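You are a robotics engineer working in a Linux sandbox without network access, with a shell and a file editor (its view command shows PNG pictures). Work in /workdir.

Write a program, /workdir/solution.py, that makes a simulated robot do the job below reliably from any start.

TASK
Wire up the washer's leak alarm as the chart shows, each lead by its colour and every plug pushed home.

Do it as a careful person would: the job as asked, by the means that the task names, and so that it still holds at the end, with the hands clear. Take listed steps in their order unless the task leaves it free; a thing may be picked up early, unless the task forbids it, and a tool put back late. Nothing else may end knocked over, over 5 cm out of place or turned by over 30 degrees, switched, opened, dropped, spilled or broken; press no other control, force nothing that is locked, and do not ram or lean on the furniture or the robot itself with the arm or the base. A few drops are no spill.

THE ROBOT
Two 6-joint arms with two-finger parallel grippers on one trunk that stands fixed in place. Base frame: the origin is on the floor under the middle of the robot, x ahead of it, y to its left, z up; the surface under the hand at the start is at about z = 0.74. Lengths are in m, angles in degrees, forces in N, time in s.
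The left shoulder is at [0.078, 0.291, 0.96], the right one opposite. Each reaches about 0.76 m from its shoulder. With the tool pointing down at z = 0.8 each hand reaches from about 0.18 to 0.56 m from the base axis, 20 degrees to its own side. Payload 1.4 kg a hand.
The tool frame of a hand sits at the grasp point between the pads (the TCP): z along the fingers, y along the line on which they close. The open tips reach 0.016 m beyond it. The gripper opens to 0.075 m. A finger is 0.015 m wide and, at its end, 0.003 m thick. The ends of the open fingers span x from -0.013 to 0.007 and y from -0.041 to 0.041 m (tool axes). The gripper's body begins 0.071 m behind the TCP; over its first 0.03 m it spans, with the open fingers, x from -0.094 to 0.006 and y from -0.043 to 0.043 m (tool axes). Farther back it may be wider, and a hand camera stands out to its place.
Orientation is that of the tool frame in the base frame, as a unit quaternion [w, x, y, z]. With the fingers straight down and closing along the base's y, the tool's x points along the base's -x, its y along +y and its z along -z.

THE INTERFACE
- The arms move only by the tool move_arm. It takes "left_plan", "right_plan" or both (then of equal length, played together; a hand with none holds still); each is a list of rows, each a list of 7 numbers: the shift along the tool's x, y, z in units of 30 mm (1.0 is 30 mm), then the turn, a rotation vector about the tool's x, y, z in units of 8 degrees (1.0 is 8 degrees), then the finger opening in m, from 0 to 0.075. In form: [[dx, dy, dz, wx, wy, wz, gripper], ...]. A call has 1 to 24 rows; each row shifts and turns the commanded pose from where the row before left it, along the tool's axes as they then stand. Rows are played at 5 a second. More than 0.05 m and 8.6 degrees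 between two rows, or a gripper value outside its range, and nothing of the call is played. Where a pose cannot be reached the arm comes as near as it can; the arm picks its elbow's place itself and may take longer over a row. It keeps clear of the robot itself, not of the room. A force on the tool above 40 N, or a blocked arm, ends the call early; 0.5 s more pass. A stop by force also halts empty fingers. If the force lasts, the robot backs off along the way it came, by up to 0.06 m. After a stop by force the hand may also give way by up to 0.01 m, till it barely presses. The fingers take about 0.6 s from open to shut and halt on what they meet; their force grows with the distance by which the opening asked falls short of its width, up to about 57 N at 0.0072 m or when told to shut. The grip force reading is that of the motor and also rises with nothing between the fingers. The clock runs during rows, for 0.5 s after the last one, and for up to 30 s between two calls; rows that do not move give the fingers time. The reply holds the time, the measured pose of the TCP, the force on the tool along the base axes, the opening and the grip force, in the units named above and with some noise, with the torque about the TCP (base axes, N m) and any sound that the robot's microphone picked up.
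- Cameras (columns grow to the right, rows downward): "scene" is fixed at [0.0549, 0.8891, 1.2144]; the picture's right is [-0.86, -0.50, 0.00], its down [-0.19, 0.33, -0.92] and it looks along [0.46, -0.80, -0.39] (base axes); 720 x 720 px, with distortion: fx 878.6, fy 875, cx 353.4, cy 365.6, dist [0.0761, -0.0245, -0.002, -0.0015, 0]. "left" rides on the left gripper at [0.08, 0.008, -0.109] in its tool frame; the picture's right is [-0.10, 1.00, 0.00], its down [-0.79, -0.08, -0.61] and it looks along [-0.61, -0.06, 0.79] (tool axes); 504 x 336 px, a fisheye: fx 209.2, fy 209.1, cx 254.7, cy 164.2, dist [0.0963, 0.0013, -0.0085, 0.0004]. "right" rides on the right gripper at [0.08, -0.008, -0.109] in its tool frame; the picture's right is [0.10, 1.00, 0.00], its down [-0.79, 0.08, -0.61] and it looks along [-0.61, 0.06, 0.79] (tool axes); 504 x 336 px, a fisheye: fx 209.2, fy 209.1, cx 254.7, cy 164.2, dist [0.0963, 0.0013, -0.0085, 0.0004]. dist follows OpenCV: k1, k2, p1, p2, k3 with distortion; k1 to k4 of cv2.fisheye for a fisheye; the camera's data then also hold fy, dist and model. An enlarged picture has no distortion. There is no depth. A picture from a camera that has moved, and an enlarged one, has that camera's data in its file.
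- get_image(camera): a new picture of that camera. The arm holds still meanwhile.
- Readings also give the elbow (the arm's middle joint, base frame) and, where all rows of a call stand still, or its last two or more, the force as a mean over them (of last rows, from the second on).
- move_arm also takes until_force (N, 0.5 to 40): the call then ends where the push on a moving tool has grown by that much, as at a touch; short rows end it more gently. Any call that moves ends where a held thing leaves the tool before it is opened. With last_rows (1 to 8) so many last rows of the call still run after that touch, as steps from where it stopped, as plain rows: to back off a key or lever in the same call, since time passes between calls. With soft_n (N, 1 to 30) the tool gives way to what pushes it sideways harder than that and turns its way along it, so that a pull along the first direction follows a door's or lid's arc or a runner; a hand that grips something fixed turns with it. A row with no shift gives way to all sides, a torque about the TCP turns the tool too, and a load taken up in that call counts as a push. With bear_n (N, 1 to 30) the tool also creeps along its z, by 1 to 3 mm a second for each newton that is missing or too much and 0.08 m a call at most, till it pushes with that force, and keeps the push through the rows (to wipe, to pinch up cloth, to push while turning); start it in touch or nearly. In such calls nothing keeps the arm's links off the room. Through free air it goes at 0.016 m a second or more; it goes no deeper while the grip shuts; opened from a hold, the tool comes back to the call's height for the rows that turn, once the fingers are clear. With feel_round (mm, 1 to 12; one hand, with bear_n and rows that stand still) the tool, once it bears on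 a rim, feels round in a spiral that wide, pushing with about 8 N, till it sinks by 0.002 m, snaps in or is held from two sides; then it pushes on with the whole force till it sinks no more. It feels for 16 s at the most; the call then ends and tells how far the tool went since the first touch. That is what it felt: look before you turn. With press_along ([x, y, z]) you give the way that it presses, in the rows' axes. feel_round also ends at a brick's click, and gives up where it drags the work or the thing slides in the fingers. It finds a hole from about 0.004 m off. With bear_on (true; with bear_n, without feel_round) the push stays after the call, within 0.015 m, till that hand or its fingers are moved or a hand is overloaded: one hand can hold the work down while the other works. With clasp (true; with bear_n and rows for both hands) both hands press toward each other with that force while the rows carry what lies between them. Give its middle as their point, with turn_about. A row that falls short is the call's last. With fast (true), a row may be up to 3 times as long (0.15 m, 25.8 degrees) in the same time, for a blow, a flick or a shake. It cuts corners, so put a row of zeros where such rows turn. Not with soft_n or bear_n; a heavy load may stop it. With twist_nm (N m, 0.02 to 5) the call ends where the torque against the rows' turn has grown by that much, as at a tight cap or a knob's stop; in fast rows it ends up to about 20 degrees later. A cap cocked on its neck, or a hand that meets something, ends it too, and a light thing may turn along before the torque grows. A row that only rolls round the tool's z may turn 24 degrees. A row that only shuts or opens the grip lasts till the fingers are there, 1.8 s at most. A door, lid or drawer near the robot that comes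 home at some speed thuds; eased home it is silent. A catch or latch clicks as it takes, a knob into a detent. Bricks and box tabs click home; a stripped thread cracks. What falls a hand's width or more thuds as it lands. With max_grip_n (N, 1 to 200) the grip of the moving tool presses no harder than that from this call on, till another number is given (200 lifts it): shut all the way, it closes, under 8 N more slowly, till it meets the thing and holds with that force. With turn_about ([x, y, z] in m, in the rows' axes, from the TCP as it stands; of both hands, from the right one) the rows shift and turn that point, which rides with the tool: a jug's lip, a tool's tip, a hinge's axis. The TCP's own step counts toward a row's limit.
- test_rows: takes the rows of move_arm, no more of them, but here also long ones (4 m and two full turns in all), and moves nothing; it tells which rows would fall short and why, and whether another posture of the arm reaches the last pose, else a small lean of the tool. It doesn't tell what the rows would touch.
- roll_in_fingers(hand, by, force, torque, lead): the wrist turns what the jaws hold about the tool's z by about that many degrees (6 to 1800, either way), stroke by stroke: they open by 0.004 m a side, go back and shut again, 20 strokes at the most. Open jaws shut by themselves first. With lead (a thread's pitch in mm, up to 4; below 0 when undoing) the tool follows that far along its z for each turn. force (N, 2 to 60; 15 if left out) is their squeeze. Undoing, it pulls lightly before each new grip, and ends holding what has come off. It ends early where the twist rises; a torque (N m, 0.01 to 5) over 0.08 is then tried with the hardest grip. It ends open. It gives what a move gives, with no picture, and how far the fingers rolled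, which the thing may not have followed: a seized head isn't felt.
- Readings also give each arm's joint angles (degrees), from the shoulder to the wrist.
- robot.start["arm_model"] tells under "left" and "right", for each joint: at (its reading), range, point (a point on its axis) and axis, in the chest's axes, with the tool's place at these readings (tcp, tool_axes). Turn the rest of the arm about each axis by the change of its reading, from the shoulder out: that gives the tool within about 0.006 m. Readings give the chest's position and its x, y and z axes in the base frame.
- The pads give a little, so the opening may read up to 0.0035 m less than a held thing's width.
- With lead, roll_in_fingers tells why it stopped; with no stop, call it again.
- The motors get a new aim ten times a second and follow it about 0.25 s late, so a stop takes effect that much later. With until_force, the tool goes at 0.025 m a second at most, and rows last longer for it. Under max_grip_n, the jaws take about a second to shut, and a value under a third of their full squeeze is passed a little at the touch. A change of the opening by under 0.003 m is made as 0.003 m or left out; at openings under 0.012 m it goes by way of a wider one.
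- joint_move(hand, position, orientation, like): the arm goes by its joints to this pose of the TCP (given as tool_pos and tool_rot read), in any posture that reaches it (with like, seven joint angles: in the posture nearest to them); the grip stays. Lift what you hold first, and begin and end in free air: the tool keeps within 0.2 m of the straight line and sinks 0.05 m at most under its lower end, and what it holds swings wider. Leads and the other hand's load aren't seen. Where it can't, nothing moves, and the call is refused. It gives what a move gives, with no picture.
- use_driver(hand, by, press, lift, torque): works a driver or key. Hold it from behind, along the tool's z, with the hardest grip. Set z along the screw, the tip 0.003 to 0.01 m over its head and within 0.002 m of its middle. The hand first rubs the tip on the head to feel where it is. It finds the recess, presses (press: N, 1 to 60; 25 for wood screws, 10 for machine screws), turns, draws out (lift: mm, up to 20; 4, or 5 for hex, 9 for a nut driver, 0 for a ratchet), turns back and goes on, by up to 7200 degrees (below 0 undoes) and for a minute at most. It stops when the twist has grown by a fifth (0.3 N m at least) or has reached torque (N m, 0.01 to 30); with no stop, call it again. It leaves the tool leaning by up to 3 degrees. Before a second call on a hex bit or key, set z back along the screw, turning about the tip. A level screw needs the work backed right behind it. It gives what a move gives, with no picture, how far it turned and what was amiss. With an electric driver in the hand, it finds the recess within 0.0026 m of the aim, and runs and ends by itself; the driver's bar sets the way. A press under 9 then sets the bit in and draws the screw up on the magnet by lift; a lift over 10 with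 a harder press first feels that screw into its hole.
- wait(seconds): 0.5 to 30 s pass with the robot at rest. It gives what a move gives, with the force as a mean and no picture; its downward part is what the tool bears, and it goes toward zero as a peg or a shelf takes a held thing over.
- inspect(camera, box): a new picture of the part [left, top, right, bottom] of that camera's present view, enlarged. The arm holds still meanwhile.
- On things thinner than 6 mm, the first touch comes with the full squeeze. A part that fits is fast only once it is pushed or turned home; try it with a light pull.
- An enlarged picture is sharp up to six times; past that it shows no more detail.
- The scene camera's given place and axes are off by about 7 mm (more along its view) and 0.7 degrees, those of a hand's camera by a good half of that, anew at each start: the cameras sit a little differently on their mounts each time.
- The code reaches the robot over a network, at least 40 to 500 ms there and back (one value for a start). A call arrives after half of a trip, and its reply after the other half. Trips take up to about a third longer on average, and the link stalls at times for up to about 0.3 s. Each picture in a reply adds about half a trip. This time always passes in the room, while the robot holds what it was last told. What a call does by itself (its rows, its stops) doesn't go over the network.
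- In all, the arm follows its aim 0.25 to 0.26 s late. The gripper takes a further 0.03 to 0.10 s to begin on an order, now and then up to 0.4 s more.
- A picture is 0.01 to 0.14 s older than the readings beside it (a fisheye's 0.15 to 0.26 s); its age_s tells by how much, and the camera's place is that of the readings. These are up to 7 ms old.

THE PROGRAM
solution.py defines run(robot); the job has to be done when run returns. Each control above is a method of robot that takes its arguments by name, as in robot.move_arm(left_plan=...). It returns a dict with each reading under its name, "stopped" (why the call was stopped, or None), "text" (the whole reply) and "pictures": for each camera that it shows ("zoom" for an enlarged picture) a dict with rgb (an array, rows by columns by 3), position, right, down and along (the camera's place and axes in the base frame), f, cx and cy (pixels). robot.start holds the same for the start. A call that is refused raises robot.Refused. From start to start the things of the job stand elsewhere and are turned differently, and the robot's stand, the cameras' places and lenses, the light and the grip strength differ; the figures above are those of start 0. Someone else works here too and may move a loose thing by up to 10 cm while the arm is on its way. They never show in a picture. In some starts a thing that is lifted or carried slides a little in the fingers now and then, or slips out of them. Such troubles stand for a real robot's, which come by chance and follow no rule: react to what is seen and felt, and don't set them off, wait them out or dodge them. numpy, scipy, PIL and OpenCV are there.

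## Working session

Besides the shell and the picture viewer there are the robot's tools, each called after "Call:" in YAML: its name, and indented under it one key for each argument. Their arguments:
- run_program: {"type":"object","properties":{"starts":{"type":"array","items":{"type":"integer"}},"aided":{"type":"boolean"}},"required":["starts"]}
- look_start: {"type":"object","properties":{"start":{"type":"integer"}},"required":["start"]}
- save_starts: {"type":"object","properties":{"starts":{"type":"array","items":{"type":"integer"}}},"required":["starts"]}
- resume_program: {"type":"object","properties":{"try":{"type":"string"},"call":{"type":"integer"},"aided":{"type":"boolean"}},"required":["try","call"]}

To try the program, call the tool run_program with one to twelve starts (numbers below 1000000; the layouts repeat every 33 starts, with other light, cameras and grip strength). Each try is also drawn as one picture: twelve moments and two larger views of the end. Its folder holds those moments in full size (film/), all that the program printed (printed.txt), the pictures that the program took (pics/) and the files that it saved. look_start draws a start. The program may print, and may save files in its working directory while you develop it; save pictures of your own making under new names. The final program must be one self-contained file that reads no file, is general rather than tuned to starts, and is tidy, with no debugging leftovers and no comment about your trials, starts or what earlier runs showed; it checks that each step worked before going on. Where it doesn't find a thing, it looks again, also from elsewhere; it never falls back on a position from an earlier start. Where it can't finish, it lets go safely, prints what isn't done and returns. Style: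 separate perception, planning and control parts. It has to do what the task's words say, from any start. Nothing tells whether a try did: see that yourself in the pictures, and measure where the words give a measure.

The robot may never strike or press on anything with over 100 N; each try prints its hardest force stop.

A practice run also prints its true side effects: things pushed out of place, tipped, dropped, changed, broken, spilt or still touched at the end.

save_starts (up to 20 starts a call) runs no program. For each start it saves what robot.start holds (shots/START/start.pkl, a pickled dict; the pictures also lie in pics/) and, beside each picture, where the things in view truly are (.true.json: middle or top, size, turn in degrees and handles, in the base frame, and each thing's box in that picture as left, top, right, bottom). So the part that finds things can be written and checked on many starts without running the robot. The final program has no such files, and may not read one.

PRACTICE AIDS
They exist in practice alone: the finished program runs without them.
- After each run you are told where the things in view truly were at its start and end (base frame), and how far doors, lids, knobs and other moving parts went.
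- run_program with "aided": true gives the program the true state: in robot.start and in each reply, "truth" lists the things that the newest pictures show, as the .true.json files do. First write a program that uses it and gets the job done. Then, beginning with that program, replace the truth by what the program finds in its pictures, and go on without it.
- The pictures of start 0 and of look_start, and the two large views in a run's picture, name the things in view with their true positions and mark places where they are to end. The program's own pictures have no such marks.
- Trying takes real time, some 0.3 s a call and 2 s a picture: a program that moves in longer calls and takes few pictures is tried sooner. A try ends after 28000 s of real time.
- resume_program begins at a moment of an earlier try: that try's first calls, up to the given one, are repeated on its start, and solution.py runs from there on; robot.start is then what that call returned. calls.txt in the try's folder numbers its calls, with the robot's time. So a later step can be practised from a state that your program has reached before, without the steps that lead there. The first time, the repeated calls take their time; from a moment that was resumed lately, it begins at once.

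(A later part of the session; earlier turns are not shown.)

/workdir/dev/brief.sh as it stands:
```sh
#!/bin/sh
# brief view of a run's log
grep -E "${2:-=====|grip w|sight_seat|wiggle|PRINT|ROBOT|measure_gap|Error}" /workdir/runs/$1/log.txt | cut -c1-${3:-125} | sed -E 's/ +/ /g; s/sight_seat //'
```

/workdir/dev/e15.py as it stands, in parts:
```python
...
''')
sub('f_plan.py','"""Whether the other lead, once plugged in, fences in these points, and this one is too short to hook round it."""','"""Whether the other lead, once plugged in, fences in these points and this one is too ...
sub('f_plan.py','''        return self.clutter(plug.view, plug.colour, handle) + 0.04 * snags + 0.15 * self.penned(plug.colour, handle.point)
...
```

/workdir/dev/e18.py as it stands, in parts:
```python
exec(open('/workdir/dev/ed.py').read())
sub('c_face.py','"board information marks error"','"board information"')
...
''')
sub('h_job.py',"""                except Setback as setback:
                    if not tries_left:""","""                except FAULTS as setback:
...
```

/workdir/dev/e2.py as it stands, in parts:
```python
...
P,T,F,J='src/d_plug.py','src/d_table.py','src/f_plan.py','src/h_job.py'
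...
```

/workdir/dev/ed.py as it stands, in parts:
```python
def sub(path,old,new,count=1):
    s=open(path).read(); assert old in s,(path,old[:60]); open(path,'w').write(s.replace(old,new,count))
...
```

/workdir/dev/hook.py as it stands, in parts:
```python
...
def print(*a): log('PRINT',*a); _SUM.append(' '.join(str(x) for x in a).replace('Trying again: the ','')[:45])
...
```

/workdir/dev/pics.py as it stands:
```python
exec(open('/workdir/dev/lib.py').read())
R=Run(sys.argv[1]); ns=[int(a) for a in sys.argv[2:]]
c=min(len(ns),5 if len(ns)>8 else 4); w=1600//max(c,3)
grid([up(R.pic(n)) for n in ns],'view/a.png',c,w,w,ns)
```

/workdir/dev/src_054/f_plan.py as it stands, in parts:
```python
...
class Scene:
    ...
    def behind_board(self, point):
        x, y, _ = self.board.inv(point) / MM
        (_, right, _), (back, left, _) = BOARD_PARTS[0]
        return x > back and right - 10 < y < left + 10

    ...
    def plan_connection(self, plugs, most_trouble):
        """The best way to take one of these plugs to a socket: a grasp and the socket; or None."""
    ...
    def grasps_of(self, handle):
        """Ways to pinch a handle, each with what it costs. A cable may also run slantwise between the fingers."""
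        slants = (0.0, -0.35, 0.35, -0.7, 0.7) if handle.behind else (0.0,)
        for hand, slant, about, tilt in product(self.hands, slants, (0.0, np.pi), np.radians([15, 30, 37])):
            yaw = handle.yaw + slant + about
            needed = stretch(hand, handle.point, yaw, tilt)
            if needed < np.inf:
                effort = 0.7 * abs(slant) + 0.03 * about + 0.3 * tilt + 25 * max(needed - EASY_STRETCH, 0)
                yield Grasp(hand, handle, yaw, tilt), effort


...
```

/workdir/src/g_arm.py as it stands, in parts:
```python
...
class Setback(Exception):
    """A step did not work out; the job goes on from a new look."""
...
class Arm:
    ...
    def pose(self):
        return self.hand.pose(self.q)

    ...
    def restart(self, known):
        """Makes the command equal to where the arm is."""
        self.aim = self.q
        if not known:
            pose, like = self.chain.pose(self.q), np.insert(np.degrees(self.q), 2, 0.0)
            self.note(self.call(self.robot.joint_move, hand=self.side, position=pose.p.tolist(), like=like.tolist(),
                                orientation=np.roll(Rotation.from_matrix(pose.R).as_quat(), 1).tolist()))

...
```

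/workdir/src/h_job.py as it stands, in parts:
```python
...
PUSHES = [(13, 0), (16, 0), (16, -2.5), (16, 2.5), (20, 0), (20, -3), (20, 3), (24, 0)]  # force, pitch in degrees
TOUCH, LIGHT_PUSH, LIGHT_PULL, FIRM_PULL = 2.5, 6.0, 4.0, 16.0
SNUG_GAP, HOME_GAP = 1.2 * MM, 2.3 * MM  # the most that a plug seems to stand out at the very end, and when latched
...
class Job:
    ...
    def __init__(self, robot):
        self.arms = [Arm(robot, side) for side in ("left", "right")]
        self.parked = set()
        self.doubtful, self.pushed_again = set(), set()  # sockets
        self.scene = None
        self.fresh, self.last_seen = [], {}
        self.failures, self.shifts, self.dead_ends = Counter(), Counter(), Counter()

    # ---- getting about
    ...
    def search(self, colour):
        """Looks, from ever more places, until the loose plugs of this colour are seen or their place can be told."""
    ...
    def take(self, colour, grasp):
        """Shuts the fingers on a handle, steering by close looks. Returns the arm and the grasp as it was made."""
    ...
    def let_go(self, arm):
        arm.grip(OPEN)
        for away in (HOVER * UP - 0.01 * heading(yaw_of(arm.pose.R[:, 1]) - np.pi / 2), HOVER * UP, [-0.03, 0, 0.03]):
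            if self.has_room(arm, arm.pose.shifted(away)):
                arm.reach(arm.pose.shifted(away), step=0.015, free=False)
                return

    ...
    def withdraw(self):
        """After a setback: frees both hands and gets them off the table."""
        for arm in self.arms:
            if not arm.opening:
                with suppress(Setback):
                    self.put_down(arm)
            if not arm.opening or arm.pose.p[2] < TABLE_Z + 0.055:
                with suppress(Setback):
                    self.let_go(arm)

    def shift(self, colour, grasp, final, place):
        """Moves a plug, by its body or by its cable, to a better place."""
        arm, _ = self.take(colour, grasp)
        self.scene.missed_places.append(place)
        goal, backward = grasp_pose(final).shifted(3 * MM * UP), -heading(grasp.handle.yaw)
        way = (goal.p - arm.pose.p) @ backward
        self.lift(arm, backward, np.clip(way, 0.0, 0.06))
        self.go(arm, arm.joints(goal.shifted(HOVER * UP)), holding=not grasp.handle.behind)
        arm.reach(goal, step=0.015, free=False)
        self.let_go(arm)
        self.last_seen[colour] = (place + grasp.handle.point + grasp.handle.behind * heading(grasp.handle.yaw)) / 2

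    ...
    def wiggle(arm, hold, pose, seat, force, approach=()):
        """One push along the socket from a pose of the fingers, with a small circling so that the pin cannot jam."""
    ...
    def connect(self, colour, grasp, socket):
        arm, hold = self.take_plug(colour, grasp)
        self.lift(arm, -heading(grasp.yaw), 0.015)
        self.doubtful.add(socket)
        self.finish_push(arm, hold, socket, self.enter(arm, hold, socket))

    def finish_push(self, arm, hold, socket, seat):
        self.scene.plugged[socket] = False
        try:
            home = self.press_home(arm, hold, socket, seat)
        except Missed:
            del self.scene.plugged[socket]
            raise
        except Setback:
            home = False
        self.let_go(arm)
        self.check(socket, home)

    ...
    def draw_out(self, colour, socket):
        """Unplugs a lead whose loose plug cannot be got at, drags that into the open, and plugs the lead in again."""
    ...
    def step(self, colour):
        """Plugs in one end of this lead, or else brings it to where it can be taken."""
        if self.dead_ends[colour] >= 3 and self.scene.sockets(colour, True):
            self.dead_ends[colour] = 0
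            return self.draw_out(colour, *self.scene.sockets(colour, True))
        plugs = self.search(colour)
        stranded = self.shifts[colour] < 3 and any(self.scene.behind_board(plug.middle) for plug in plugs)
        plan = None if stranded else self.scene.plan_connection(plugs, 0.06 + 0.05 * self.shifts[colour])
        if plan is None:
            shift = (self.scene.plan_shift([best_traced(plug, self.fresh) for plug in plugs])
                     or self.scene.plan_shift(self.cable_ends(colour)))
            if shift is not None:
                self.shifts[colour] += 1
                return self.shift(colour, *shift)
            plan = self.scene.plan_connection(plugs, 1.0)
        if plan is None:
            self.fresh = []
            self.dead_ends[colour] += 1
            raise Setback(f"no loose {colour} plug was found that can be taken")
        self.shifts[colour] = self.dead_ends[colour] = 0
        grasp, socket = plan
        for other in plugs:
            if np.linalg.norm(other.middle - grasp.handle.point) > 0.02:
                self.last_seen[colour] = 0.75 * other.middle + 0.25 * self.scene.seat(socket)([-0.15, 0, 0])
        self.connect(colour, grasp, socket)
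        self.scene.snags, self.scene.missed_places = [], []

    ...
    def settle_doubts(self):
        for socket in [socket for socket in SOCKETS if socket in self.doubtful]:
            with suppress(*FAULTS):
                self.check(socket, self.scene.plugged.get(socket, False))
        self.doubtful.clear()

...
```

```bash
cd /workdir && cat > dev/e19.py <<'E'
exec(open('/workdir/dev/ed.py').read())
sub('f_plan.py','''        """Ways to pinch a handle, each with what it costs. A cable may also run slantwise between the fingers."""
        slants = (0.0, -0.35, 0.35, -0.7, 0.7) if handle.behind else (0.0,)
        for hand, slant, about, tilt in product(self.hands, slants, (0.0, np.pi), np.radians([15, 30, 37])):
''','''        """Ways to pinch a handle, each with what it costs. It may also lie slantwise between the fingers."""
        slants, dislike = ((0.0, -0.35, 0.35, -0.7, 0.7), 0.7) if handle.behind else ((0.0, -0.25, 0.25), 6.0)
        for hand, slant, about, tilt in product(self.hands, slants, (0.0, np.pi), np.radians([15, 22, 30, 37])):
''')
sub('f_plan.py','effort = 0.7 * abs(slant) +','effort = dislike * abs(slant) +')
sub('h_job.py','TOUCH, LIGHT_PUSH, LIGHT_PULL, FIRM_PULL = 2.5, 6.0, 4.0, 16.0','TOUCH, LIGHT_PUSH, LIGHT_PULL, FIRM_PULLS = 2.5, 6.0, 4.0, (16.0, 22.0)')
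sub('h_job.py','''        self.failures, self.shifts, self.dead_ends = Counter(), Counter(), Counter()
''','''        self.failures, self.dead_ends = Counter(), Counter()
        self.shifts_begun, self.shifts_done = Counter(), Counter()
''')
sub('h_job.py','''        arm, _ = self.take(colour, grasp)
        self.scene.missed_places.append(place)
''','''        self.shifts_begun[colour] += 1
        arm, _ = self.take(colour, grasp)
        self.scene.missed_places.append(place)
''')
sub('h_job.py','''        self.let_go(arm)
        self.last_seen[colour] = (place''','''        self.let_go(arm)
        self.shifts_done[colour] += 1
        self.last_seen[colour] = (place''')
sub('h_job.py','''        self.scene.plugged[socket] = False
        self.wiggle(arm, hold, seat @ hold.pose.inv, seat, -FIRM_PULL)
''','''        self.doubtful.add(socket)
        for pull in FIRM_PULLS:
            with suppress(Setback):
                self.wiggle(arm, hold, seat @ hold.pose.inv, seat, -pull)
            if "pop" in arm.sounds:
                break
        else:
            self.let_go(arm)
            raise Setback(f"the {colour} plug holds fast in the {socket} socket")
        self.scene.plugged[socket] = False
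''')
sub('h_job.py','''        stranded = self.shifts[colour] < 3 and any(self.scene.behind_board(plug.middle) for plug in plugs)
        plan = None if stranded else self.scene.plan_connection(plugs, 0.06 + 0.05 * self.shifts[colour])
''','''        stranded = (self.shifts_begun[colour] < 9 and self.shifts_done[colour] < 4
                    and any(self.scene.behind_board(plug.middle) for plug in plugs))
        plan = None if stranded else self.scene.plan_connection(plugs, 0.06 + 0.05 * self.shifts_begun[colour])
''')
sub('h_job.py','''                self.shifts[colour] += 1
                return self.shift''','''                return self.shift''')
sub('h_job.py','self.shifts[colour] = self.dead_ends[colour] = 0','self.shifts_begun[colour] = self.shifts_done[colour] = self.dead_ends[colour] = 0')
E
(cd src && python ../dev/e19.py) && grep -n "self.shifts\[" src/*.py; cat > dev/x_cfg.py <<'E'
STATE='/workdir/runs/055_start1024/state561step.pkl'; STEPS=8
def PRE(J):
    J.shifts_begun,J.shifts_done=Counter(),Counter(); J.parked=set(); J.failures=Counter()
    J.last_seen['black']=np.array([0.5,-0.3,0.747])
    for arm in J.arms: arm.restart(False)
    try: J.draw_out('black','controller power')
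    except Setback as s: print('DRAW',s); J.withdraw()
    J.settle_doubts()
E
dev/build.sh dev/hook.py dev/x_cfg.py dev/x_res.py
```

```text
2416 solution.py
```

Call:
resume_program:
  try: "054_start1024"
  call: 510
  aided: false

```text
start 1024: the program ran to its end; ended at 1395 s after 552 calls; force stops 1, the hardest at 46 N; side effects: none; picture: runs/056_start1024/film.png
truly, at the start (base frame, m): blue lead middle [0.256, 0.118, 0.743]; blue plug middle [0.347, 0.198, 0.747], turned -72.0 degrees; blue plug middle [0.377, 0.11, 0.747], turned -72.0 degrees; red lead middle [0.333, 0.414, 0.743]; red plug middle [0.431, 0.485, 0.747], turned -77.0 degrees; red plug middle [0.452, 0.395, 0.747], turned -77.0 degrees; yellow lead middle [0.264, -0.163, 0.743]; yellow plug middle [0.354, -0.083, 0.747], turned -71.0 degrees; yellow plug middle [0.385, -0.17, 0.747], turned -71.0 degrees; green lead middle [0.299, -0.014, 0.743]; green plug middle [0.397, 0.057, 0.747], turned -77.0 degrees; green plug middle [0.418, -0.033, 0.747], turned -77.0 degrees; black lead middle [0.592, -0.279, 0.747]; black plug middle [0.703, -0.215, 0.747], turned -106.0 degrees; black plug middle [0.679, -0.304, 0.747], turned -106.0 degrees
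truly, at the end (base frame, m): blue lead middle [0.367, 0.21, 0.759]; blue plug middle [0.474, 0.282, 0.778], turned -90.0 degrees; blue plug middle [0.474, 0.136, 0.778], turned -90.0 degrees; red lead middle [0.364, 0.146, 0.759]; red plug middle [0.474, 0.2, 0.778], turned -90.0 degrees; red plug middle [0.474, 0.096, 0.778], turned -90.0 degrees; yellow lead middle [0.367, -0.016, 0.757]; yellow plug middle [0.474, 0.056, 0.778], turned -90.0 degrees; yellow plug middle [0.474, -0.087, 0.778], turned -90.0 degrees; green lead middle [0.387, -0.118, 0.762]; green plug middle [0.474, 0.016, 0.778], turned -89.0 degrees; green plug middle [0.474, -0.243, 0.778], turned -90.0 degrees; black lead middle [0.403, -0.099, 0.818]; black plug middle [0.472, -0.165, 0.778], turned 91.0 degrees; black plug middle [0.471, -0.024, 0.778], turned -93.0 degrees
pushes 20!, 20!, 16!, 20!, home 10 | DRAW controller power | DRAW the black plug did not go into the contr | again controller power | shift black | shift black | Trying again: stopped in row 19 (right hand): | All leads are plugged in as the chart shows.
```

```bash
cd /workdir && dev/brief.sh 056_start1024 '=====|grip w|sight_seat|wiggle|PRINT|ROBOT|measure_gap|Error|hold |survey.*bla' 190 | head -110
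```

```text
[2 p0] draw_out ===== black controller power
[10 p2] grip w 12.6 z 49.7 F [0.2, -0.2, 2.8]
[12 p3] wiggle F -16.0 [] encgap 0.1 w 12.6
[13 p3] wiggle F -22.0 ['pop'] encgap 11.7 w 12.6
[15 p4] hold [-21.1 0. 26.2] -30.0 moved [0. 0. 0.] setback 11.0 [1.1 0.3]
[20 p5] hold [-21.1 0. 26.2] -30.0 moved [0. 0. 0.] setback 11.0 [1. 0.7]
[21 p6] front [-29.4 -1.1 -2.8] tip [-1.1 -2.9] yp [0.1 0.7]
[24 p7] hold [-21.1 0. 26.2] -30.0 moved [0. 0. 0.] setback 11.0 [ 0.9 -0.1]
[25 p8] front [-8.7 -5.8 0.4] tip [-5.7 0.4] yp [ 0.3 -0.1]
[31 p9] hold [-20.3 -0.1 25. ] -30.0 moved [0. 0. 0.] setback 9.7 [ 0.6 -0.2]
[32 p10] front [-12.8 -2.9 -0.1] tip [-3. -0.] yp [-0.5 -0.1]
[34 p11] hold [-20.3 -0.1 25. ] -30.0 moved [0. 0. 0.] setback 9.7 [ 1.3 -0.2]
[35 p12] front [-13.4 -0.1 0.2] tip [-0. 0.2] yp [ 0.2 -0.1]
[36 p12] wiggle F 6.0 ['pop'] encgap 8.5 w 12.6
[37 p13] hold [-20.3 -0.1 25. ] -30.0 moved [0. 0. 0.] setback 9.7 [1.5 0.4]
[38 p14] front [-10.2 3.6 0.5] tip [3.8 0.4] yp [0.8 0.4]
[44 p15] hold [-20.3 -0.1 25. ] -30.0 moved [0. 0. 0.] setback 9.7 [0.5 0.2]
[45 p16] front [-14.3 -2.2 -0.6] tip [-2.3 -0.6] yp [-0.2 0.2]
[50 p17] hold [-20.3 -0.1 25. ] -30.0 moved [0. 0. 0.] setback 9.7 [ 0.7 -0. ]
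[51 p18] front [-11.4 -0.9 0.1] tip [-1. 0.2] yp [-0.2 -0.1]
[52 p18] wiggle F 6.0 ['pop'] encgap 9.1 w 12.6
[53 p19] hold [-20.3 -0.1 25. ] -30.0 moved [0. 0. 0.] setback 9.7 [1.3 0.7]
[54 p20] front [-9.8 1.6 0.2] tip [1.7 0.1] yp [0.6 0.7]
[60 p21] hold [-20.3 -0.1 25. ] -30.0 moved [0. 0. 0.] setback 9.7 [ 0.8 -0.1]
[61 p22] front [-12.5 -0.9 1. ] tip [-0.9 1. ] yp [-0.2 -0. ]
[66 p23] hold [-20.3 -0.1 25. ] -30.0 moved [0. 0. 0.] setback 9.7 [1.1 0.1]
[67 p24] front [-14.2 -1.1 -0.6] tip [-1.1 -0.6] yp [0. 0.1]
[68 p24] wiggle F 6.0 ['pop'] encgap 8.6 w 12.6
[69 p25] hold [-20.3 -0.1 25. ] -30.0 moved [0. 0. 0.] setback 9.7 [ 1.4 -0. ]
[70 p26] front [-10. 2.6 -0.3] tip [ 2.7 -0.3] yp [ 0.7 -0. ]
[76 p27] hold [-20.3 -0.1 25. ] -30.0 moved [0. 0. 0.] setback 9.7 [0.7 0.3]
[77 p28] front [-16. -1.9 -3.5] tip [-1.9 -3.5] yp [-0.1 0.3]
[82 p29] hold [-20.3 -0.1 25. ] -30.0 moved [0. 0. 0.] setback 9.7 [0.8 0.3]
[83 p30] front [-15.1 -2.8 -3.2] tip [-2.8 -3.3] yp [-0.1 0.3]
[85 p31] hold [-20.3 -0.1 25. ] -30.0 moved [0. 0. 0.] setback 9.7 [0.7 0.1]
[86 p32] front [-13.6 -1.8 -2.3] tip [-1.9 -2.4] yp [-0.3 0.2]
[87 p32] wiggle F 6.0 ['pop'] encgap 8.7 w 12.6
[88 p33] hold [-20.3 -0.1 25. ] -30.0 moved [0. 0. 0.] setback 9.7 [1.2 0.4]
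[89 p34] front [-10.1 2.1 -2.6] tip [ 2.2 -2.7] yp [0.5 0.4]
[95 p35] hold [-20.3 -0.1 25. ] -30.0 moved [0. 0. 0.] setback 9.7 [0.7 0.1]
[96 p36] front [-13.9 -2. 1.8] tip [-2.1 1.8] yp [-0.3 0.1]
[100 p37] hold [-20.3 -0.1 25. ] -30.0 moved [0. 0. 0.] setback 9.7 [ 0.8 -0.1]
[101 p38] front [-13.4 -1.4 2.1] tip [-1.4 2.1] yp [-0.3 -0. ]
[106 p39] hold [-20.3 -0.1 25. ] -30.0 moved [0. 0. 0.] setback 9.7 [ 1. -0.]
[107 p40] front [-13.7 -0.2 2.3] tip [-0.2 2.3] yp [-0. 0.]
[108 p40] wiggle F 6.0 ['pop'] encgap 9.2 w 12.6
[109 p41] hold [-20.3 -0.1 25. ] -30.0 moved [0. 0. 0.] setback 9.7 [1.5 0.5]
[110 p42] front [-10.3 2.1 -0.4] tip [ 2.2 -0.5] yp [0.8 0.5]
[116 p43] hold [-20.3 -0.1 25. ] -30.0 moved [0. 0. 0.] setback 9.7 [0.8 0.1]
[117 p44] front [-14. 1.3 -0.6] tip [ 1.3 -0.6] yp [-0. 0.1]
[118 p44] wiggle F 6.0 ['pop'] encgap 9.7 w 12.6
[119 p45] hold [-20.3 -0.1 25. ] -30.0 moved [0. 0. 0.] setback 9.7 [1.3 0.4]
[120 p46] front [-10.2 2.7 -2.8] tip [ 2.8 -2.9] yp [0.5 0.4]
[126 p47] hold [-20.3 -0.1 25. ] -30.0 moved [0. 0. 0.] setback 9.7 [ 0.8 -0.3]
[127 p48] front [-11.9 -1.1 -0.2] tip [-1.1 -0.1] yp [-0.1 -0.3]
[128 p48] wiggle F 6.0 ['pop'] encgap 9.3 w 12.6
[129 p49] hold [-20.3 -0.1 25. ] -30.0 moved [0. 0. 0.] setback 9.7 [1.2 0.7]
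[130 p50] front [-10. -0.1 2.1] tip [0. 2.] yp [0.4 0.7]
[136 p51] hold [-20.3 -0.1 25. ] -30.0 moved [0. 0. 0.] setback 9.7 [0.7 0.1]
[137 p52] front [-13.3 -1.9 -4.1] tip [-2. -4.1] yp [-0.3 0.1]
[141 p53] hold [-20.3 -0.1 25. ] -30.0 moved [0. 0. 0.] setback 9.7 [0.9 0. ]
[142 p54] front [-12.6 -2.1 -4.5] tip [-2.2 -4.5] yp [-0.2 0.1]
[147 p55] hold [-20.3 -0.1 25. ] -30.0 moved [0. 0. 0.] setback 9.7 [ 1.2 -0.1]
[148 p56] front [-14.4 -0. -4.1] tip [-0. -4.1] yp [0.1 0. ]
[149 p56] wiggle F 6.0 ['pop'] encgap 8.1 w 12.6
[150 p57] hold [-20.3 -0.1 25. ] -30.0 moved [0. 0. 0.] setback 9.7 [1.5 0.2]
[151 p58] front [-9.5 3.6 -3.5] tip [ 3.8 -3.5] yp [0.8 0.2]
[156 p59] hold [-20.3 -0.1 25. ] -30.0 moved [0. 0. 0.] setback 9.7 [ 0.5 -0.1]
[157 p60] front [-14.3 -0.4 3.7] tip [-0.4 3.7] yp [-0.3 -0. ]
[158 p60] wiggle F 6.0 ['pop'] encgap 10.1 w 12.6
[159 p61] hold [-20.3 -0.1 25. ] -30.0 moved [0. 0. 0.] setback 9.7 [1.1 0.6]
[160 p62] front [-9.8 -1.2 2.7] tip [-1.1 2.6] yp [0.4 0.6]
[161 p62] PRINT DRAW the black plug did not go into the controller power socket
[167 p63] measure_gap inf
[169 p64] measure_gap inf
[171 p65] measure_gap inf
[173 p66] survey [ 0.47 -0.3 ] bla 0.423,-0.167 40 s1.11 c0.10
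[177 p68] survey [ 0.37 -0.36] bla 0.428,-0.161 44 s1.14 c0.08
[179 p69] survey [ 0.34 -0.07] bla 0.390,-0.036 -20 s1.18 c0.00; bla 0.424,-0.165 44 s1.13 c0.15
[179 p69] connect ===== black -> controller power right [ 0.39 -0.036] yaw -20 tilt 30 behind 0.000
[186 p71] grip w 12.6 z 18.7 F [-2.7, -2.8, 5.4]
[187 p72] hold [-15.4 -0.3 20.2] -19.9 moved [-7.6 -0.3 3.3] setback 4.6 [-25.1 -10.2]
[193 p72] grip w 12.6 z 18.8 F [-1.7, -0.3, 8.3]
[194 p73] hold [-17.8 0.1 21.9] -21.9 moved [-4.2 0.1 3. ] setback 7.2 [-24.9 -8.1]
[199 p74] hold [-17.8 0. 21.9] -21.9 moved [-0. -0.1 0. ] setback 7.1 [0.9 0.7]
[200 p75] front [-30.5 0.9 -1.8] tip [ 0.9 -2. ] yp [0. 1.2]
[203 p76] hold [-17.7 0.1 21.8] -21.9 moved [-0.1 0. 0. ] setback 7.1 [1.2 1.1]
[204 p77] front [-16.9 -7.5 -3.7] tip [-7.4 -3.9] yp [0.5 1.1]
[208 p78] hold [-22.3 0.5 29.1] -21.9 moved [0. 0. 0.] setback 14.1 [0.7 0.1]
[209 p79] front [-13.3 -2.8 -0.3] tip [-2.9 -0.2] yp [-0.3 -0. ]
[214 p80] hold [-22.5 0.2 29. ] -21.9 moved [ 0.1 -0.2 0.2] setback 14.1 [1.2 0. ]
[215 p81] front [-13. 0.5 0.1] tip [0.5 0.2] yp [ 0. -0.1]
[216 p81] wiggle F 6.0 [] encgap 5.9 w 12.6
[217 p82] hold [-22.4 0.2 29.2] -21.9 moved [-0. 0. -0.3] setback 14.1 [ 1. -0.2]
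[218 p83] front [-7.4 -0. -0.2] tip [ 0. -0.1] yp [ 0.2 -0.1]
[219 p83] wiggle F 13 [] encgap 6.9 w 12.6
[220 p84] hold [-22.4 0.1 29.2] -21.9 moved [ 0. -0.1 0.1] setback 14.2 [0.9 0. ]
[221 p85] front [-7.1 0.1 -0. ] tip [ 0.1 -0.1] yp [0.1 0.1]
[222 p85] wiggle F 16 [] encgap 7.0 w 12.6
[223 p86] hold [-22.4 0.1 29.2] -21.9 moved [ 0. -0. 0.] setback 14.2 [1.2 0.4]
[224 p87] front [-6.7 -0.1 -0.1] tip [-0.1 -0.2] yp [0.4 0.4]
[225 p87] wiggle F 16 [] encgap 5.7 w 12.6
[226 p88] hold [-22.3 0.3 29.3] -21.9 moved [-0.1 0.1 -0.2] setback 14.1 [ 1.2 -2.3]
[227 p89] front [-6.3 0.6 -0.6] tip [ 0.7 -0.2] yp [ 0.4 -2.3]
[228 p89] wiggle F 16 [] encgap 6.4 w 12.6
[229 p90] hold [-22.3 0.2 29.4] -21.9 moved [-0. -0. -0.1] setback 14.1 [1.2 3. ]
[230 p91] front [-6.4 0. -0.3] tip [ 0.1 -0.9] yp [0.4 3. ]
[231 p91] wiggle F 20 [] encgap 6.4 w 12.6
[232 p92] hold [-22.3 0.1 29.4] -21.9 moved [ 0. -0.1 0. ] setback 14.1 [1.2 0.7]
[233 p93] front [-6. 0. -0.8] tip [ 0.1 -0.9] yp [0.4 0.7]
```

```bash
cd /workdir && dev/brief.sh 056_start1024 '=====|grip w|wiggle F (1|2|-)|PRINT|ROBOT|measure_gap|Error|survey.*bla' 230 | sed -n '/^\[231/,$p'; grep -E "fit_held" runs/056_start1024/log.txt | sed -n '1,4p;32,40p' | cut -c1-150; python dev/pics.py 056_start1024 4 11 13 14 72 73 78 82
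```

```text
[231 p91] wiggle F 20 [] encgap 6.4 w 12.6
[234 p93] wiggle F 20 [] encgap 5.6 w 12.6
[237 p95] wiggle F 20 [] encgap 6.4 w 12.6
[240 p97] ROBOT move_arm stopped in row 13 (right hand): the arm was blocked; the commanded pose is now the measure []
[240 p97] wiggle F 24 [] encgap 5.8 w 12.6
[243 p99] wiggle F -4.0 [] encgap 5.5 w 12.6
[250 p102] measure_gap 4.9
[250 p102] push_again ===== black controller power
[252 p103] measure_gap 5.0
[260 p105] grip w 12.6 z 49.1 F [-0.3, -0.1, 3.2]
[262 p106] wiggle F 13 [] encgap 2.3 w 12.6
[265 p108] wiggle F 16 [] encgap 5.7 w 12.6
[268 p110] wiggle F 16 [] encgap 4.9 w 12.6
[271 p112] wiggle F 16 [] encgap 5.1 w 12.6
[274 p114] wiggle F 20 [] encgap 4.8 w 12.6
[277 p116] wiggle F 20 ['snap'] encgap 1.3 w 12.6
[278 p116] wiggle F 20 ['snap'] encgap 1.7 w 12.6
[283 p117] measure_gap -0.3
[285 p118] survey [ 0.38 -0.13] bla 0.437,-0.164 28 s1.14 c0.00
[287 p119] survey [ 0.34 -0.07] bla 0.438,-0.165 24 s1.15 c0.10
[290 p120] survey [0.34 0.06] bla 0.433,-0.161 28 s1.11 c0.02
[293 p121] survey [ 0.37 -0.36] bla 0.428,-0.166 32 s1.12 c0.05
[293 p121] shift ===== black right [ 0.437 -0.164] yaw 28 tilt 22 behind 0.000 TO [ 0.392 -0.244] yaw -2 plug [ 0.39 -0.24]
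[302 p123] grip w 12.6 z 18.6 F [-1.6, -0.8, 5.2]
[311 p124] survey [ 0.38 -0.2 ] bla 0.416,-0.241 -20 s1.07 c0.24
[315 p126] survey [ 0.37 -0.36] bla 0.416,-0.242 -20 s1.37 c0.30
[315 p126] shift ===== black right [ 0.364 -0.212] yaw -50 tilt 15 behind 0.060 TO [ 0.352 -0.184] yaw -20 plug [ 0.41 -0.18]
[324 p128] grip w 1.5 z 18.9 F [-1.3, -1.3, 5.9]
[333 p129] survey [ 0.38 -0.22] bla 0.418,-0.198 -8 s1.36 c0.00
[333 p129] connect ===== black -> battery right [ 0.418 -0.198] yaw -8 tilt 30 behind 0.000
[340 p131] grip w 12.2 z 17.5 F [-1.4, 0.1, 3.8]
[368 p142] wiggle F 13 [] encgap 8.2 w 12.6
[393 p152] wiggle F 13 [] encgap 9.1 w 12.6
[430 p168] wiggle F 13 [] encgap 6.6 w 12.6
[455 p178] wiggle F 13 [] encgap 7.5 w 12.6
[465 p182] ROBOT move_arm stopped in row 19 (right hand): the force on the tool passed its limit at 46 N (the readin []
[465 p182] PRINT Trying again: stopped in row 19 (right hand): the force on the tool passed its limit at 46 N (the readings are from after the stop)
[470 p183] measure_gap inf
[472 p184] measure_gap inf
[474 p185] measure_gap inf
[476 p186] survey [ 0.39 -0.3 ] bla 0.455,-0.161 12 s1.29 c0.04
[476 p186] connect ===== black -> battery right [ 0.455 -0.161] yaw 12 tilt 30 behind 0.000
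[483 p188] grip w 12.6 z 18.0 F [-1.8, -1.0, 2.0]
[517 p201] wiggle F 13 [] encgap 4.9 w 12.6
[520 p203] wiggle F 16 [] encgap 4.4 w 12.6
[523 p205] wiggle F 16 ['snap'] encgap 0.9 w 12.6
[524 p205] wiggle F 20 ['snap'] encgap 0.6 w 12.6
[529 p206] measure_gap 0.2
[532 p207] measure_gap -0.1
[534 p208] measure_gap -0.3
[536 p209] measure_gap -0.2
[538 p210] measure_gap -0.2
[540 p211] measure_gap 0.1
[542 p212] measure_gap -0.4
[545 p213] measure_gap 0.3
[547 p214] measure_gap 0.4
[549 p215] measure_gap 0.2
[551 p216] measure_gap -0.1
[552 p216] PRINT All leads are plugged in as the chart shows.
[15 p4]   fit_held [-19.8   0.   27.4] -32.3 from [-21.1   0.   26.2] -30.0 q 0.15 0.75 0.56 dtip [-0.6  0.  -2.3]
[20 p5]   fit_held [-19.9   0.   27.4] -32.3 from [-21.1   0.   26.2] -30.0 q 0.15 0.75 0.56 dtip [-0.5  0.  -2.2]
[24 p7]   fit_held [-20.1  -0.1  27.2] -31.8 from [-21.1   0.   26.2] -30.0 q 0.20 0.75 0.55 dtip [-0.4 -0.1 -1.8]
[31 p9]   fit_held [-19.4   0.   25.8] -31.0 from [-20.3  -0.1  25. ] -30.0 q 0.16 1.00 0.54 dtip [-0.4  0.1 -1.4]
[194 p73]   fit_held [-20.5   0.3  24.5] -19.5 from [-19.9   0.   26.5] -30.0 q 1.00 0.60 0.53 dtip [-0.7  0.3  4.7]
[199 p74]   fit_held [-20.5   0.2  24.4] -19.4 from [-20.5   0.3  24.5] -19.5 q 1.00 0.50 0.73 dtip [-0.  -0.1  0.1]
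[203 p76]   fit_held [-20.5   0.3  24.3] -19.3 from [-20.5   0.2  24.4] -19.4 q 1.00 0.50 0.66 dtip [-0.1  0.   0.1]
[208 p78]   fit_held [-20.3   0.2  23.4] -14.0 from [-20.5   0.3  24.3] -19.3 q 0.81 0.25 0.56 dtip [-0.5 -0.1  2.1]
[214 p80]   fit_held [-20.6   0.   24.3] -19.6 from [-20.5   0.3  24.3] -19.3 q 0.76 0.50 0.56 dtip [ 0.1 -0.2 -0. ]
[217 p82]   fit_held [-20.6   0.   24.1] -18.5 from [-20.6   0.   24.3] -19.6 q 1.00 0.60 0.63 dtip [-0.   0.   0.5]
[220 p84]   fit_held [-20.6  -0.   24.2] -18.7 from [-20.6   0.   24.1] -18.5 q 1.00 0.67 0.60 dtip [ 0.  -0.1 -0.1]
[223 p86]   fit_held [-20.6  -0.1  24.2] -18.9 from [-20.6  -0.   24.2] -18.7 q 1.00 0.75 0.59 dtip [ 0.  -0.  -0.1]
[226 p88]   fit_held [-20.6   0.1  24.1] -18.3 from [-20.6  -0.1  24.2] -18.9 q 1.00 1.00 0.59 dtip [-0.1  0.1  0.2]
```

View /workdir/view/a.png

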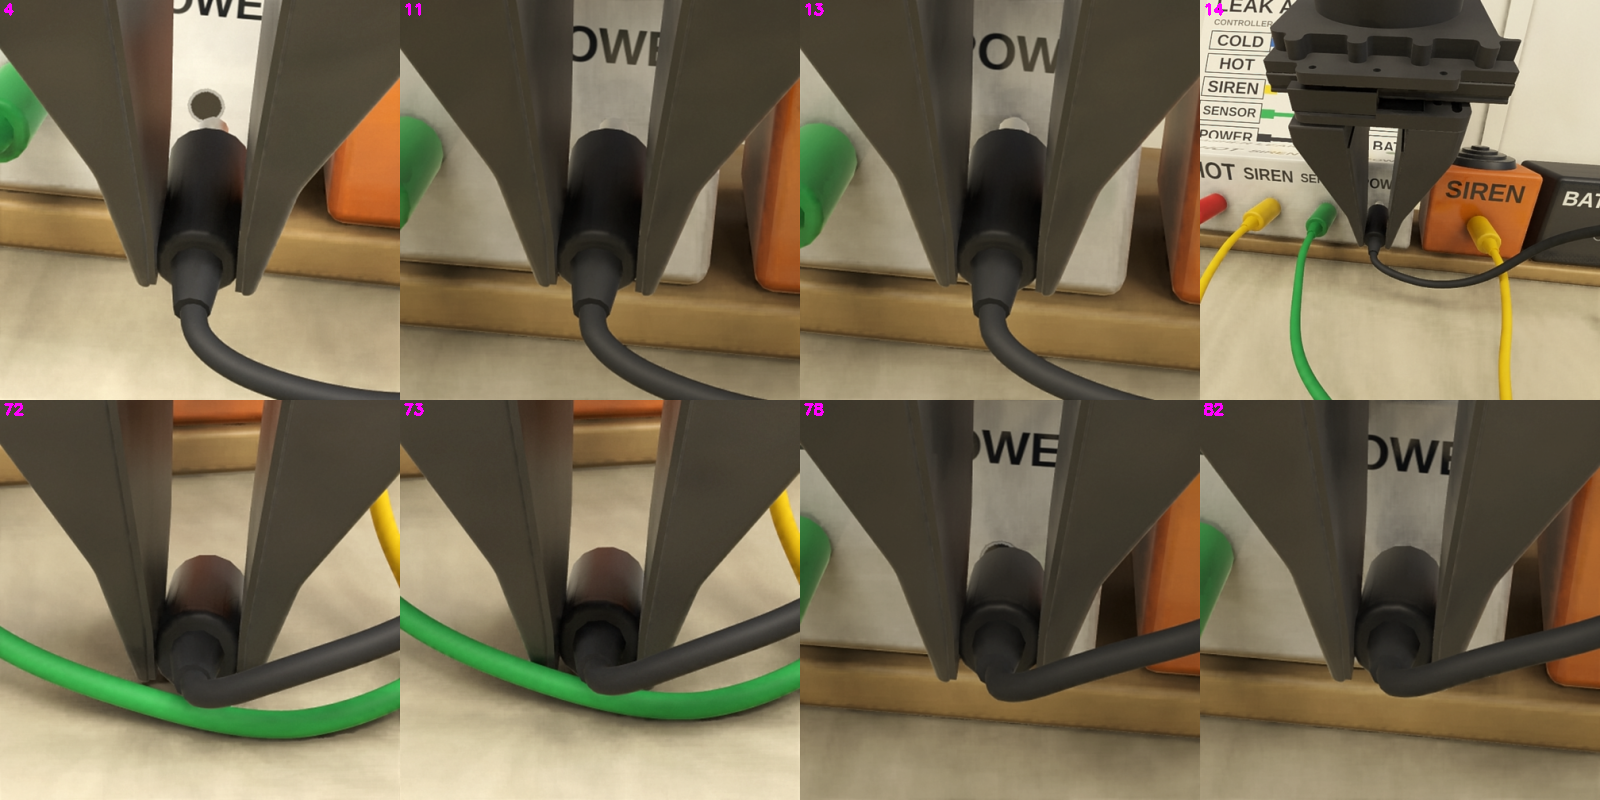

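```bash
cd /workdir && grep -E "^\[(34[0-9]|35[0-9]|36[0-9]|45[0-9]|46[0-9]) " runs/056_start1024/log.txt | grep -v "settle\|locate_face" | cut -c1-170 | sed -E 's/ +/ /g'; python dev/pics.py 056_start1024 131 132 135 141 142 178 180 182
```

```text
[340 p131] grip w 12.2 z 17.5 F [-1.4, 0.1, 3.8]
[341 p132] fit_held [-19.7 0.1 25.8] -24.5 from [-19.6 0. 26.7] -30.7 q 1.00 0.80 0.72 dtip [-0.5 0.1 2.3]
[341 p132] hold [-16.6 0. 25.7] -30.7 moved [-3.1 0. -0.7] setback 6.8 [-7.4 -0. ]
[346 p133] fit_held [-19.8 0.2 26.3] -29.8 from [-19.7 0.1 25.8] -24.5 q 0.95 1.00 0.65 dtip [ 0.3 0.1 -1.7]
[346 p133] hold [-16.5 0.1 26.1] -36.0 moved [ 0.1 0.1 -0.4] setback 6.3 [0.9 5.6]
[347 p134] sight_seat front [-30.6 -0.6 2.6] tip [-0.6 1.7] yp [0.1 5.5]
[350 p135] fit_held [-19.8 0.3 26.2] -29.1 from [-19.8 0.2 26.3] -29.8 q 0.74 1.00 0.37 dtip [-0.1 0. 0.3]
[350 p135] hold [-16.4 0.1 26.2] -36.0 moved [-0. 0. -0.2] setback 6.2 [1.2 1.1]
[351 p136] sight_seat front [-14.1 -6.1 -2.7] tip [-6. -2.8] yp [0.5 1. ]
[351 p136] draw_back -4.1 setback 10.4
[357 p137] fit_held [-19.5 0.2 25. ] -20.2 from [-19.8 0.3 26.2] -29.1 q 0.65 0.75 0.32 dtip [-1. -0.1 3. ]
[357 p137] hold [-18.9 0.2 29. ] -27.1 moved [-0.4 -0.1 0.8] setback 10.7 [ 0.6 -8.5]
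[358 p138] sight_seat front [-15.2 -2.2 -1.5] tip [-2.3 0. ] yp [-0.2 -8.6]
[363 p139] fit_held [-23. -0. 20.7] -10.1 from [-19.5 0.2 25. ] -20.2 q 0.19 1.00 0.35 dtip [ 1.5 -0.2 7.8]
[363 p139] hold [-18.9 0.2 29. ] -27.1 moved [0. 0. 0.] setback 10.7 [0.7 0. ]
[364 p140] sight_seat front [-13.3 -0.4 0.3] tip [-0.4 0.3] yp [-0.1 -0. ]
[365 p140] wiggle F 6.0 [] encgap 8.0 w 12.6
[366 p141] fit_held [-18.7 0.1 26.2] -24.5 from [-19.5 0.2 25. ] -20.2 q 0.82 0.80 0.33 dtip [-0.3 -0. -2.4]
[366 p141] hold [-17.9 0.2 30.1] -31.3 moved [-0.4 -0. -1.4] setback 10.1 [1.2 4.7]
[367 p142] sight_seat front [-8.2 -0.3 -1.6] tip [-0.2 -2.4] yp [0.5 4.6]
[368 p142] wiggle F 13 [] encgap 8.2 w 12.6
[369 p143] fit_held [-18.7 0.1 26.1] -23.9 from [-18.7 0.1 26.2] -24.5 q 0.76 0.80 0.36 dtip [-0.1 -0. 0.2]
[369 p143] hold [-17.7 0.2 30.2] -31.3 moved [-0.1 -0. -0.3] setback 10.0 [2.1 4.6]
[450 p175] fit_held [-17.9 -0. 27.9] -40.3 from [-16.9 0.2 28.7] -41.4 q 0.04 1.00 0.52 dtip [ 0.2 -0.2 1.5]
[450 p175] hold [-15.2 0.3 32.1] -48.6 moved [0. 0. 0.] setback 7.8 [ 0.6 -1.7]
[451 p176] sight_seat front [-7.7 -0.1 5.1] tip [-0.2 5.4] yp [-0.5 -1.7]
[452 p176] wiggle F 6.0 [] encgap 7.2 w 12.6
[453 p177] fit_held [-17.9 -0. 27.9] -40.3 from [-16.9 0.2 28.7] -41.4 q 0.05 1.00 0.56 dtip [ 0.2 -0.2 1.5]
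[453 p177] hold [-15.2 0.3 32.1] -48.6 moved [0. 0. 0.] setback 7.8 [ 1.1 -0.8]
[454 p178] sight_seat front [-7.9 0.4 5.2] tip [0.3 5.3] yp [-0.1 -0.8]
[455 p178] wiggle F 13 [] encgap 7.5 w 12.6
[456 p179] fit_held [-12.5 0.3 33. ] -56.9 from [-16.9 0.2 28.7] -41.4 q 0.91 0.81 0.47 dtip [-1. 0.1 -9.9]
[456 p179] hold [-10.3 0.4 35.6] -64.0 moved [-0.6 0.1 -6. ] setback 6.2 [ 0.7 14. ]
[457 p180] sight_seat front [-8. -0.2 -0.1] tip [-0.3 -2.6] yp [-0.5 14. ]
[463 p181] fit_held [-12.2 0.1 32.9] -65.2 from [-12.5 0.3 33. ] -56.9 q 0.62 0.67 0.48 dtip [-0.4 -0.2 -2.2]
[463 p181] hold [-9.8 0.1 35.1] -72.2 moved [-0.7 -0.2 -0.2] setback 4.4 [1.1 7.9]
[464 p182] sight_seat front [-16. 4.7 0.9] tip [ 4.8 -0.5] yp [0.7 7.8]
[465 p182] ROBOT move_arm stopped in row 19 (right hand): the force on the tool passed its limit at 46 N (the readin []
[465 p182] PRINT Trying again: stopped in row 19 (right hand): the force on the tool passed its limit at 46 N (the readings are from after the stop)
```

View /workdir/view/a.png

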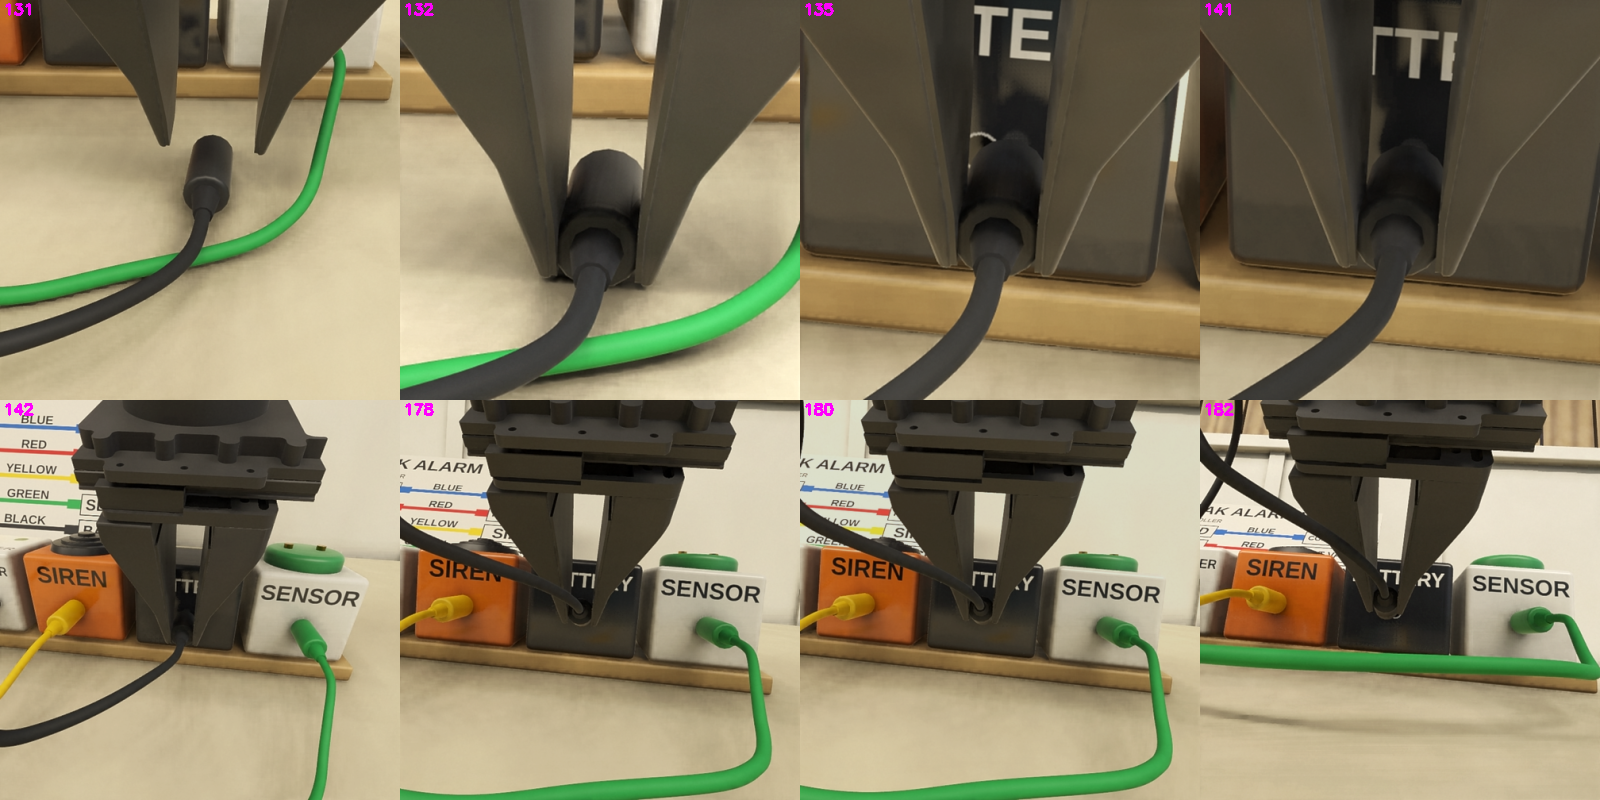

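```bash
cd /workdir && cat > dev/t63.py <<'E'
import glob,re,collections,numpy as np
eps=[]
for f in sorted(glob.glob('/workdir/runs/04[5-9]_*/log.txt')+glob.glob('/workdir/runs/05*_*/log.txt')):
    cur=None
    for l in open(f):
        if '=====' in l:
            cur=None
            m=re.search(r'connect ===== (\w+) -> (.*?) (left|right) .*tilt (\d+)',l)
            if m: cur=dict(run=f.split('/')[3],at=l.split(']')[0],col=m[1],sock=m[2],tilt=int(m[4]),p=[],fit=[],w6=0,push=0,snap=False,stop=False); eps.append(cur)
        if cur is None: continue
        m=re.search(r' hold \[.*?\] (-?[\d.]+) moved',l)
        if m: cur['p'].append(-float(m[1]))
        m=re.search(r'fit_held \[.*?\] (-?[\d.]+) from \[.*?\] (-?[\d.]+) q ([\d.]+) ([\d.]+) ([\d.]+)',l)
        if m: cur['fit'].append([float(x) for x in m.groups()])
        if 'wiggle F 6' in l: cur['w6']+=1
        elif 'wiggle' in l: cur['push']+=1
        if 'wiggle' in l and "'snap']" in l: cur['snap']=True
        if 'passed its limit' in l: cur['stop']=True
eps=[e for e in eps if len(e['p'])>2]
g=collections.defaultdict(list)
for e in eps: g[e['sock'] if e['col']=='black' else 'coloured'].append(e)
for k,v in g.items():
    print(k,len(v),'snap %.2f'%np.mean([e['snap'] for e in v]),'entries %.2f'%np.mean([e['w6'] for e in v]),'pushes %.2f'%np.mean([e['push'] for e in v]))
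    ok=[e for e in v if e['snap']]
    print('  max tilt ok',np.percentile([max(e['p']) for e in ok],[50,90,97,100]),'min',np.percentile([min(e['p']) for e in ok],[0,3,10,50]))
    F=np.array([x for e in v for x in e['fit'][2:]]); acc=F[np.minimum(F[:,2],F[:,3])>=.5]
    print('  seen',np.percentile(F[:,4],[5,25,50,75]),'accepted %.2f'%(len(acc)/len(F)))
    for lo,hi in((0,.35),(.35,.45),(.45,.55),(.55,1)):
        a=acc[(acc[:,4]>=lo)&(acc[:,4]<hi)]
        if len(a): print('    seen',lo,hi,len(a),'turn>1.7: %.2f  >4: %.2f'%(np.mean(abs(a[:,0]-a[:,1])>1.7),np.mean(abs(a[:,0]-a[:,1])>4)))
print('wide or failed:')
for e in eps:
    if max(e['p'])>44 or min(e['p'])<17 or e['stop'] or not e['snap']: print(e['run'],e['at'],e['col'],e['sock'],e['tilt'],'%.0f..%.0f'%(min(e['p']),max(e['p'])),'entries',e['w6'],'pushes',e['push'],'snap' if e['snap'] else '-','STOP' if e['stop'] else '')
E
python dev/t63.py; grep -h -B3 "passed its limit" runs/052_start100[57]/log.txt | cut -c1-170 | sed -E 's/ +/ /g'
```

```text
coloured 375 snap 0.99 entries 1.29 pushes 2.94
  max tilt ok [30.4   32.81  36.686 41.3  ] min [21.9  27.8  29.69 30.2 ]
  seen [0.63 0.73 0.79 0.86] accepted 1.00
    seen 0.35 0.45 3 turn>1.7: 0.67  >4: 0.00
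    seen 0.45 0.55 2 turn>1.7: 0.50  >4: 0.00
    seen 0.55 1 2309 turn>1.7: 0.03  >4: 0.00
controller power 51 snap 0.90 entries 1.31 pushes 2.76
  max tilt ok [32.85  36.6   41.905 48.7  ] min [23.2   24.555 26.35  30.3  ]
  seen [0.47 0.63 0.73 0.81] accepted 0.90
    seen 0.35 0.45 2 turn>1.7: 1.00  >4: 1.00
    seen 0.45 0.55 13 turn>1.7: 0.31  >4: 0.31
    seen 0.55 1 296 turn>1.7: 0.13  >4: 0.02
battery 50 snap 0.94 entries 1.38 pushes 3.66
  max tilt ok [30.6  38.98 39.9  45.5 ] min [18.9   20.138 21.28  27.1  ]
  seen [0.34 0.38 0.44 0.55] accepted 0.89
    seen 0 0.35 27 turn>1.7: 0.59  >4: 0.37
    seen 0.35 0.45 138 turn>1.7: 0.46  >4: 0.30
    seen 0.45 0.55 72 turn>1.7: 0.25  >4: 0.17
    seen 0.55 1 93 turn>1.7: 0.15  >4: 0.08
wide or failed:
049_start33 [339 p127 green sensor 30 28..31 entries 1 pushes 2 - 
049_start33 [536 p201 green sensor 36 29..36 entries 9 pushes 0 - 
049_start64 [538 p188 black controller power 30 29..35 entries 2 pushes 0 - 
052_start1000 [602 p219 black battery 30 20..34 entries 1 pushes 1 - 
052_start1003 [24 p11 blue cold valve 30 26..31 entries 1 pushes 9 - 
052_start1007 [24 p11 blue cold valve 30 30..30 entries 1 pushes 2 snap STOP
053_start1015 [469 p171 black controller power 30 23..36 entries 3 pushes 9 - 
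053_start1015 [587 p221 black controller power 30 30..30 entries 0 pushes 0 - 
053_start1016 [415 p157 black controller power 30 30..36 entries 2 pushes 0 - 
053_start1016 [504 p186 black controller power 30 30..49 entries 2 pushes 2 snap 
053_start1017 [529 p193 black battery 30 23..30 entries 1 pushes 9 - 
053_start1017 [657 p247 black battery 30 30..46 entries 3 pushes 4 snap 
053_start1019 [518 p190 red hot valve 36 37..37 entries 0 pushes 0 - 
055_start1027 [244 p82 green sensor 30 44..56 entries 1 pushes 2 - 
056_start1024 [179 p69 black controller power 30 20..22 entries 1 pushes 9 - 
056_start1024 [333 p129 black battery 30 27..72 entries 5 pushes 4 - STOP
[361 p134] touch -2:-0.5/5.8 -6:-0.8/7.1 fwd 0.3
[362 p134] grip w 2.2 z 19.0 F [-1.6, 0.6, 7.0]
[365 p134] PRINT Trying again: the right arm did not get where it was sent
[366 p134] ROBOT move_arm stopped in row 7 (right hand): the force on the tool passed its limit at 40 N (the reading []
--
[29 p12] settle [-0.3 0.2 -0.1] [ 0.1 -0.1 0.1]
[30 p13] measure_plug [0.3881 0.1991 0.7485] [20.4 -1.5 0. ] d [-0.6 -2. 1.6]
[32 p13] touch -2:-0.4/5.3 -6:-0.9/9.5 fwd 0.2
[33 p13] ROBOT move_arm stopped in row 1 (left hand): the force on the tool passed its limit at 40 N (the readings []
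```

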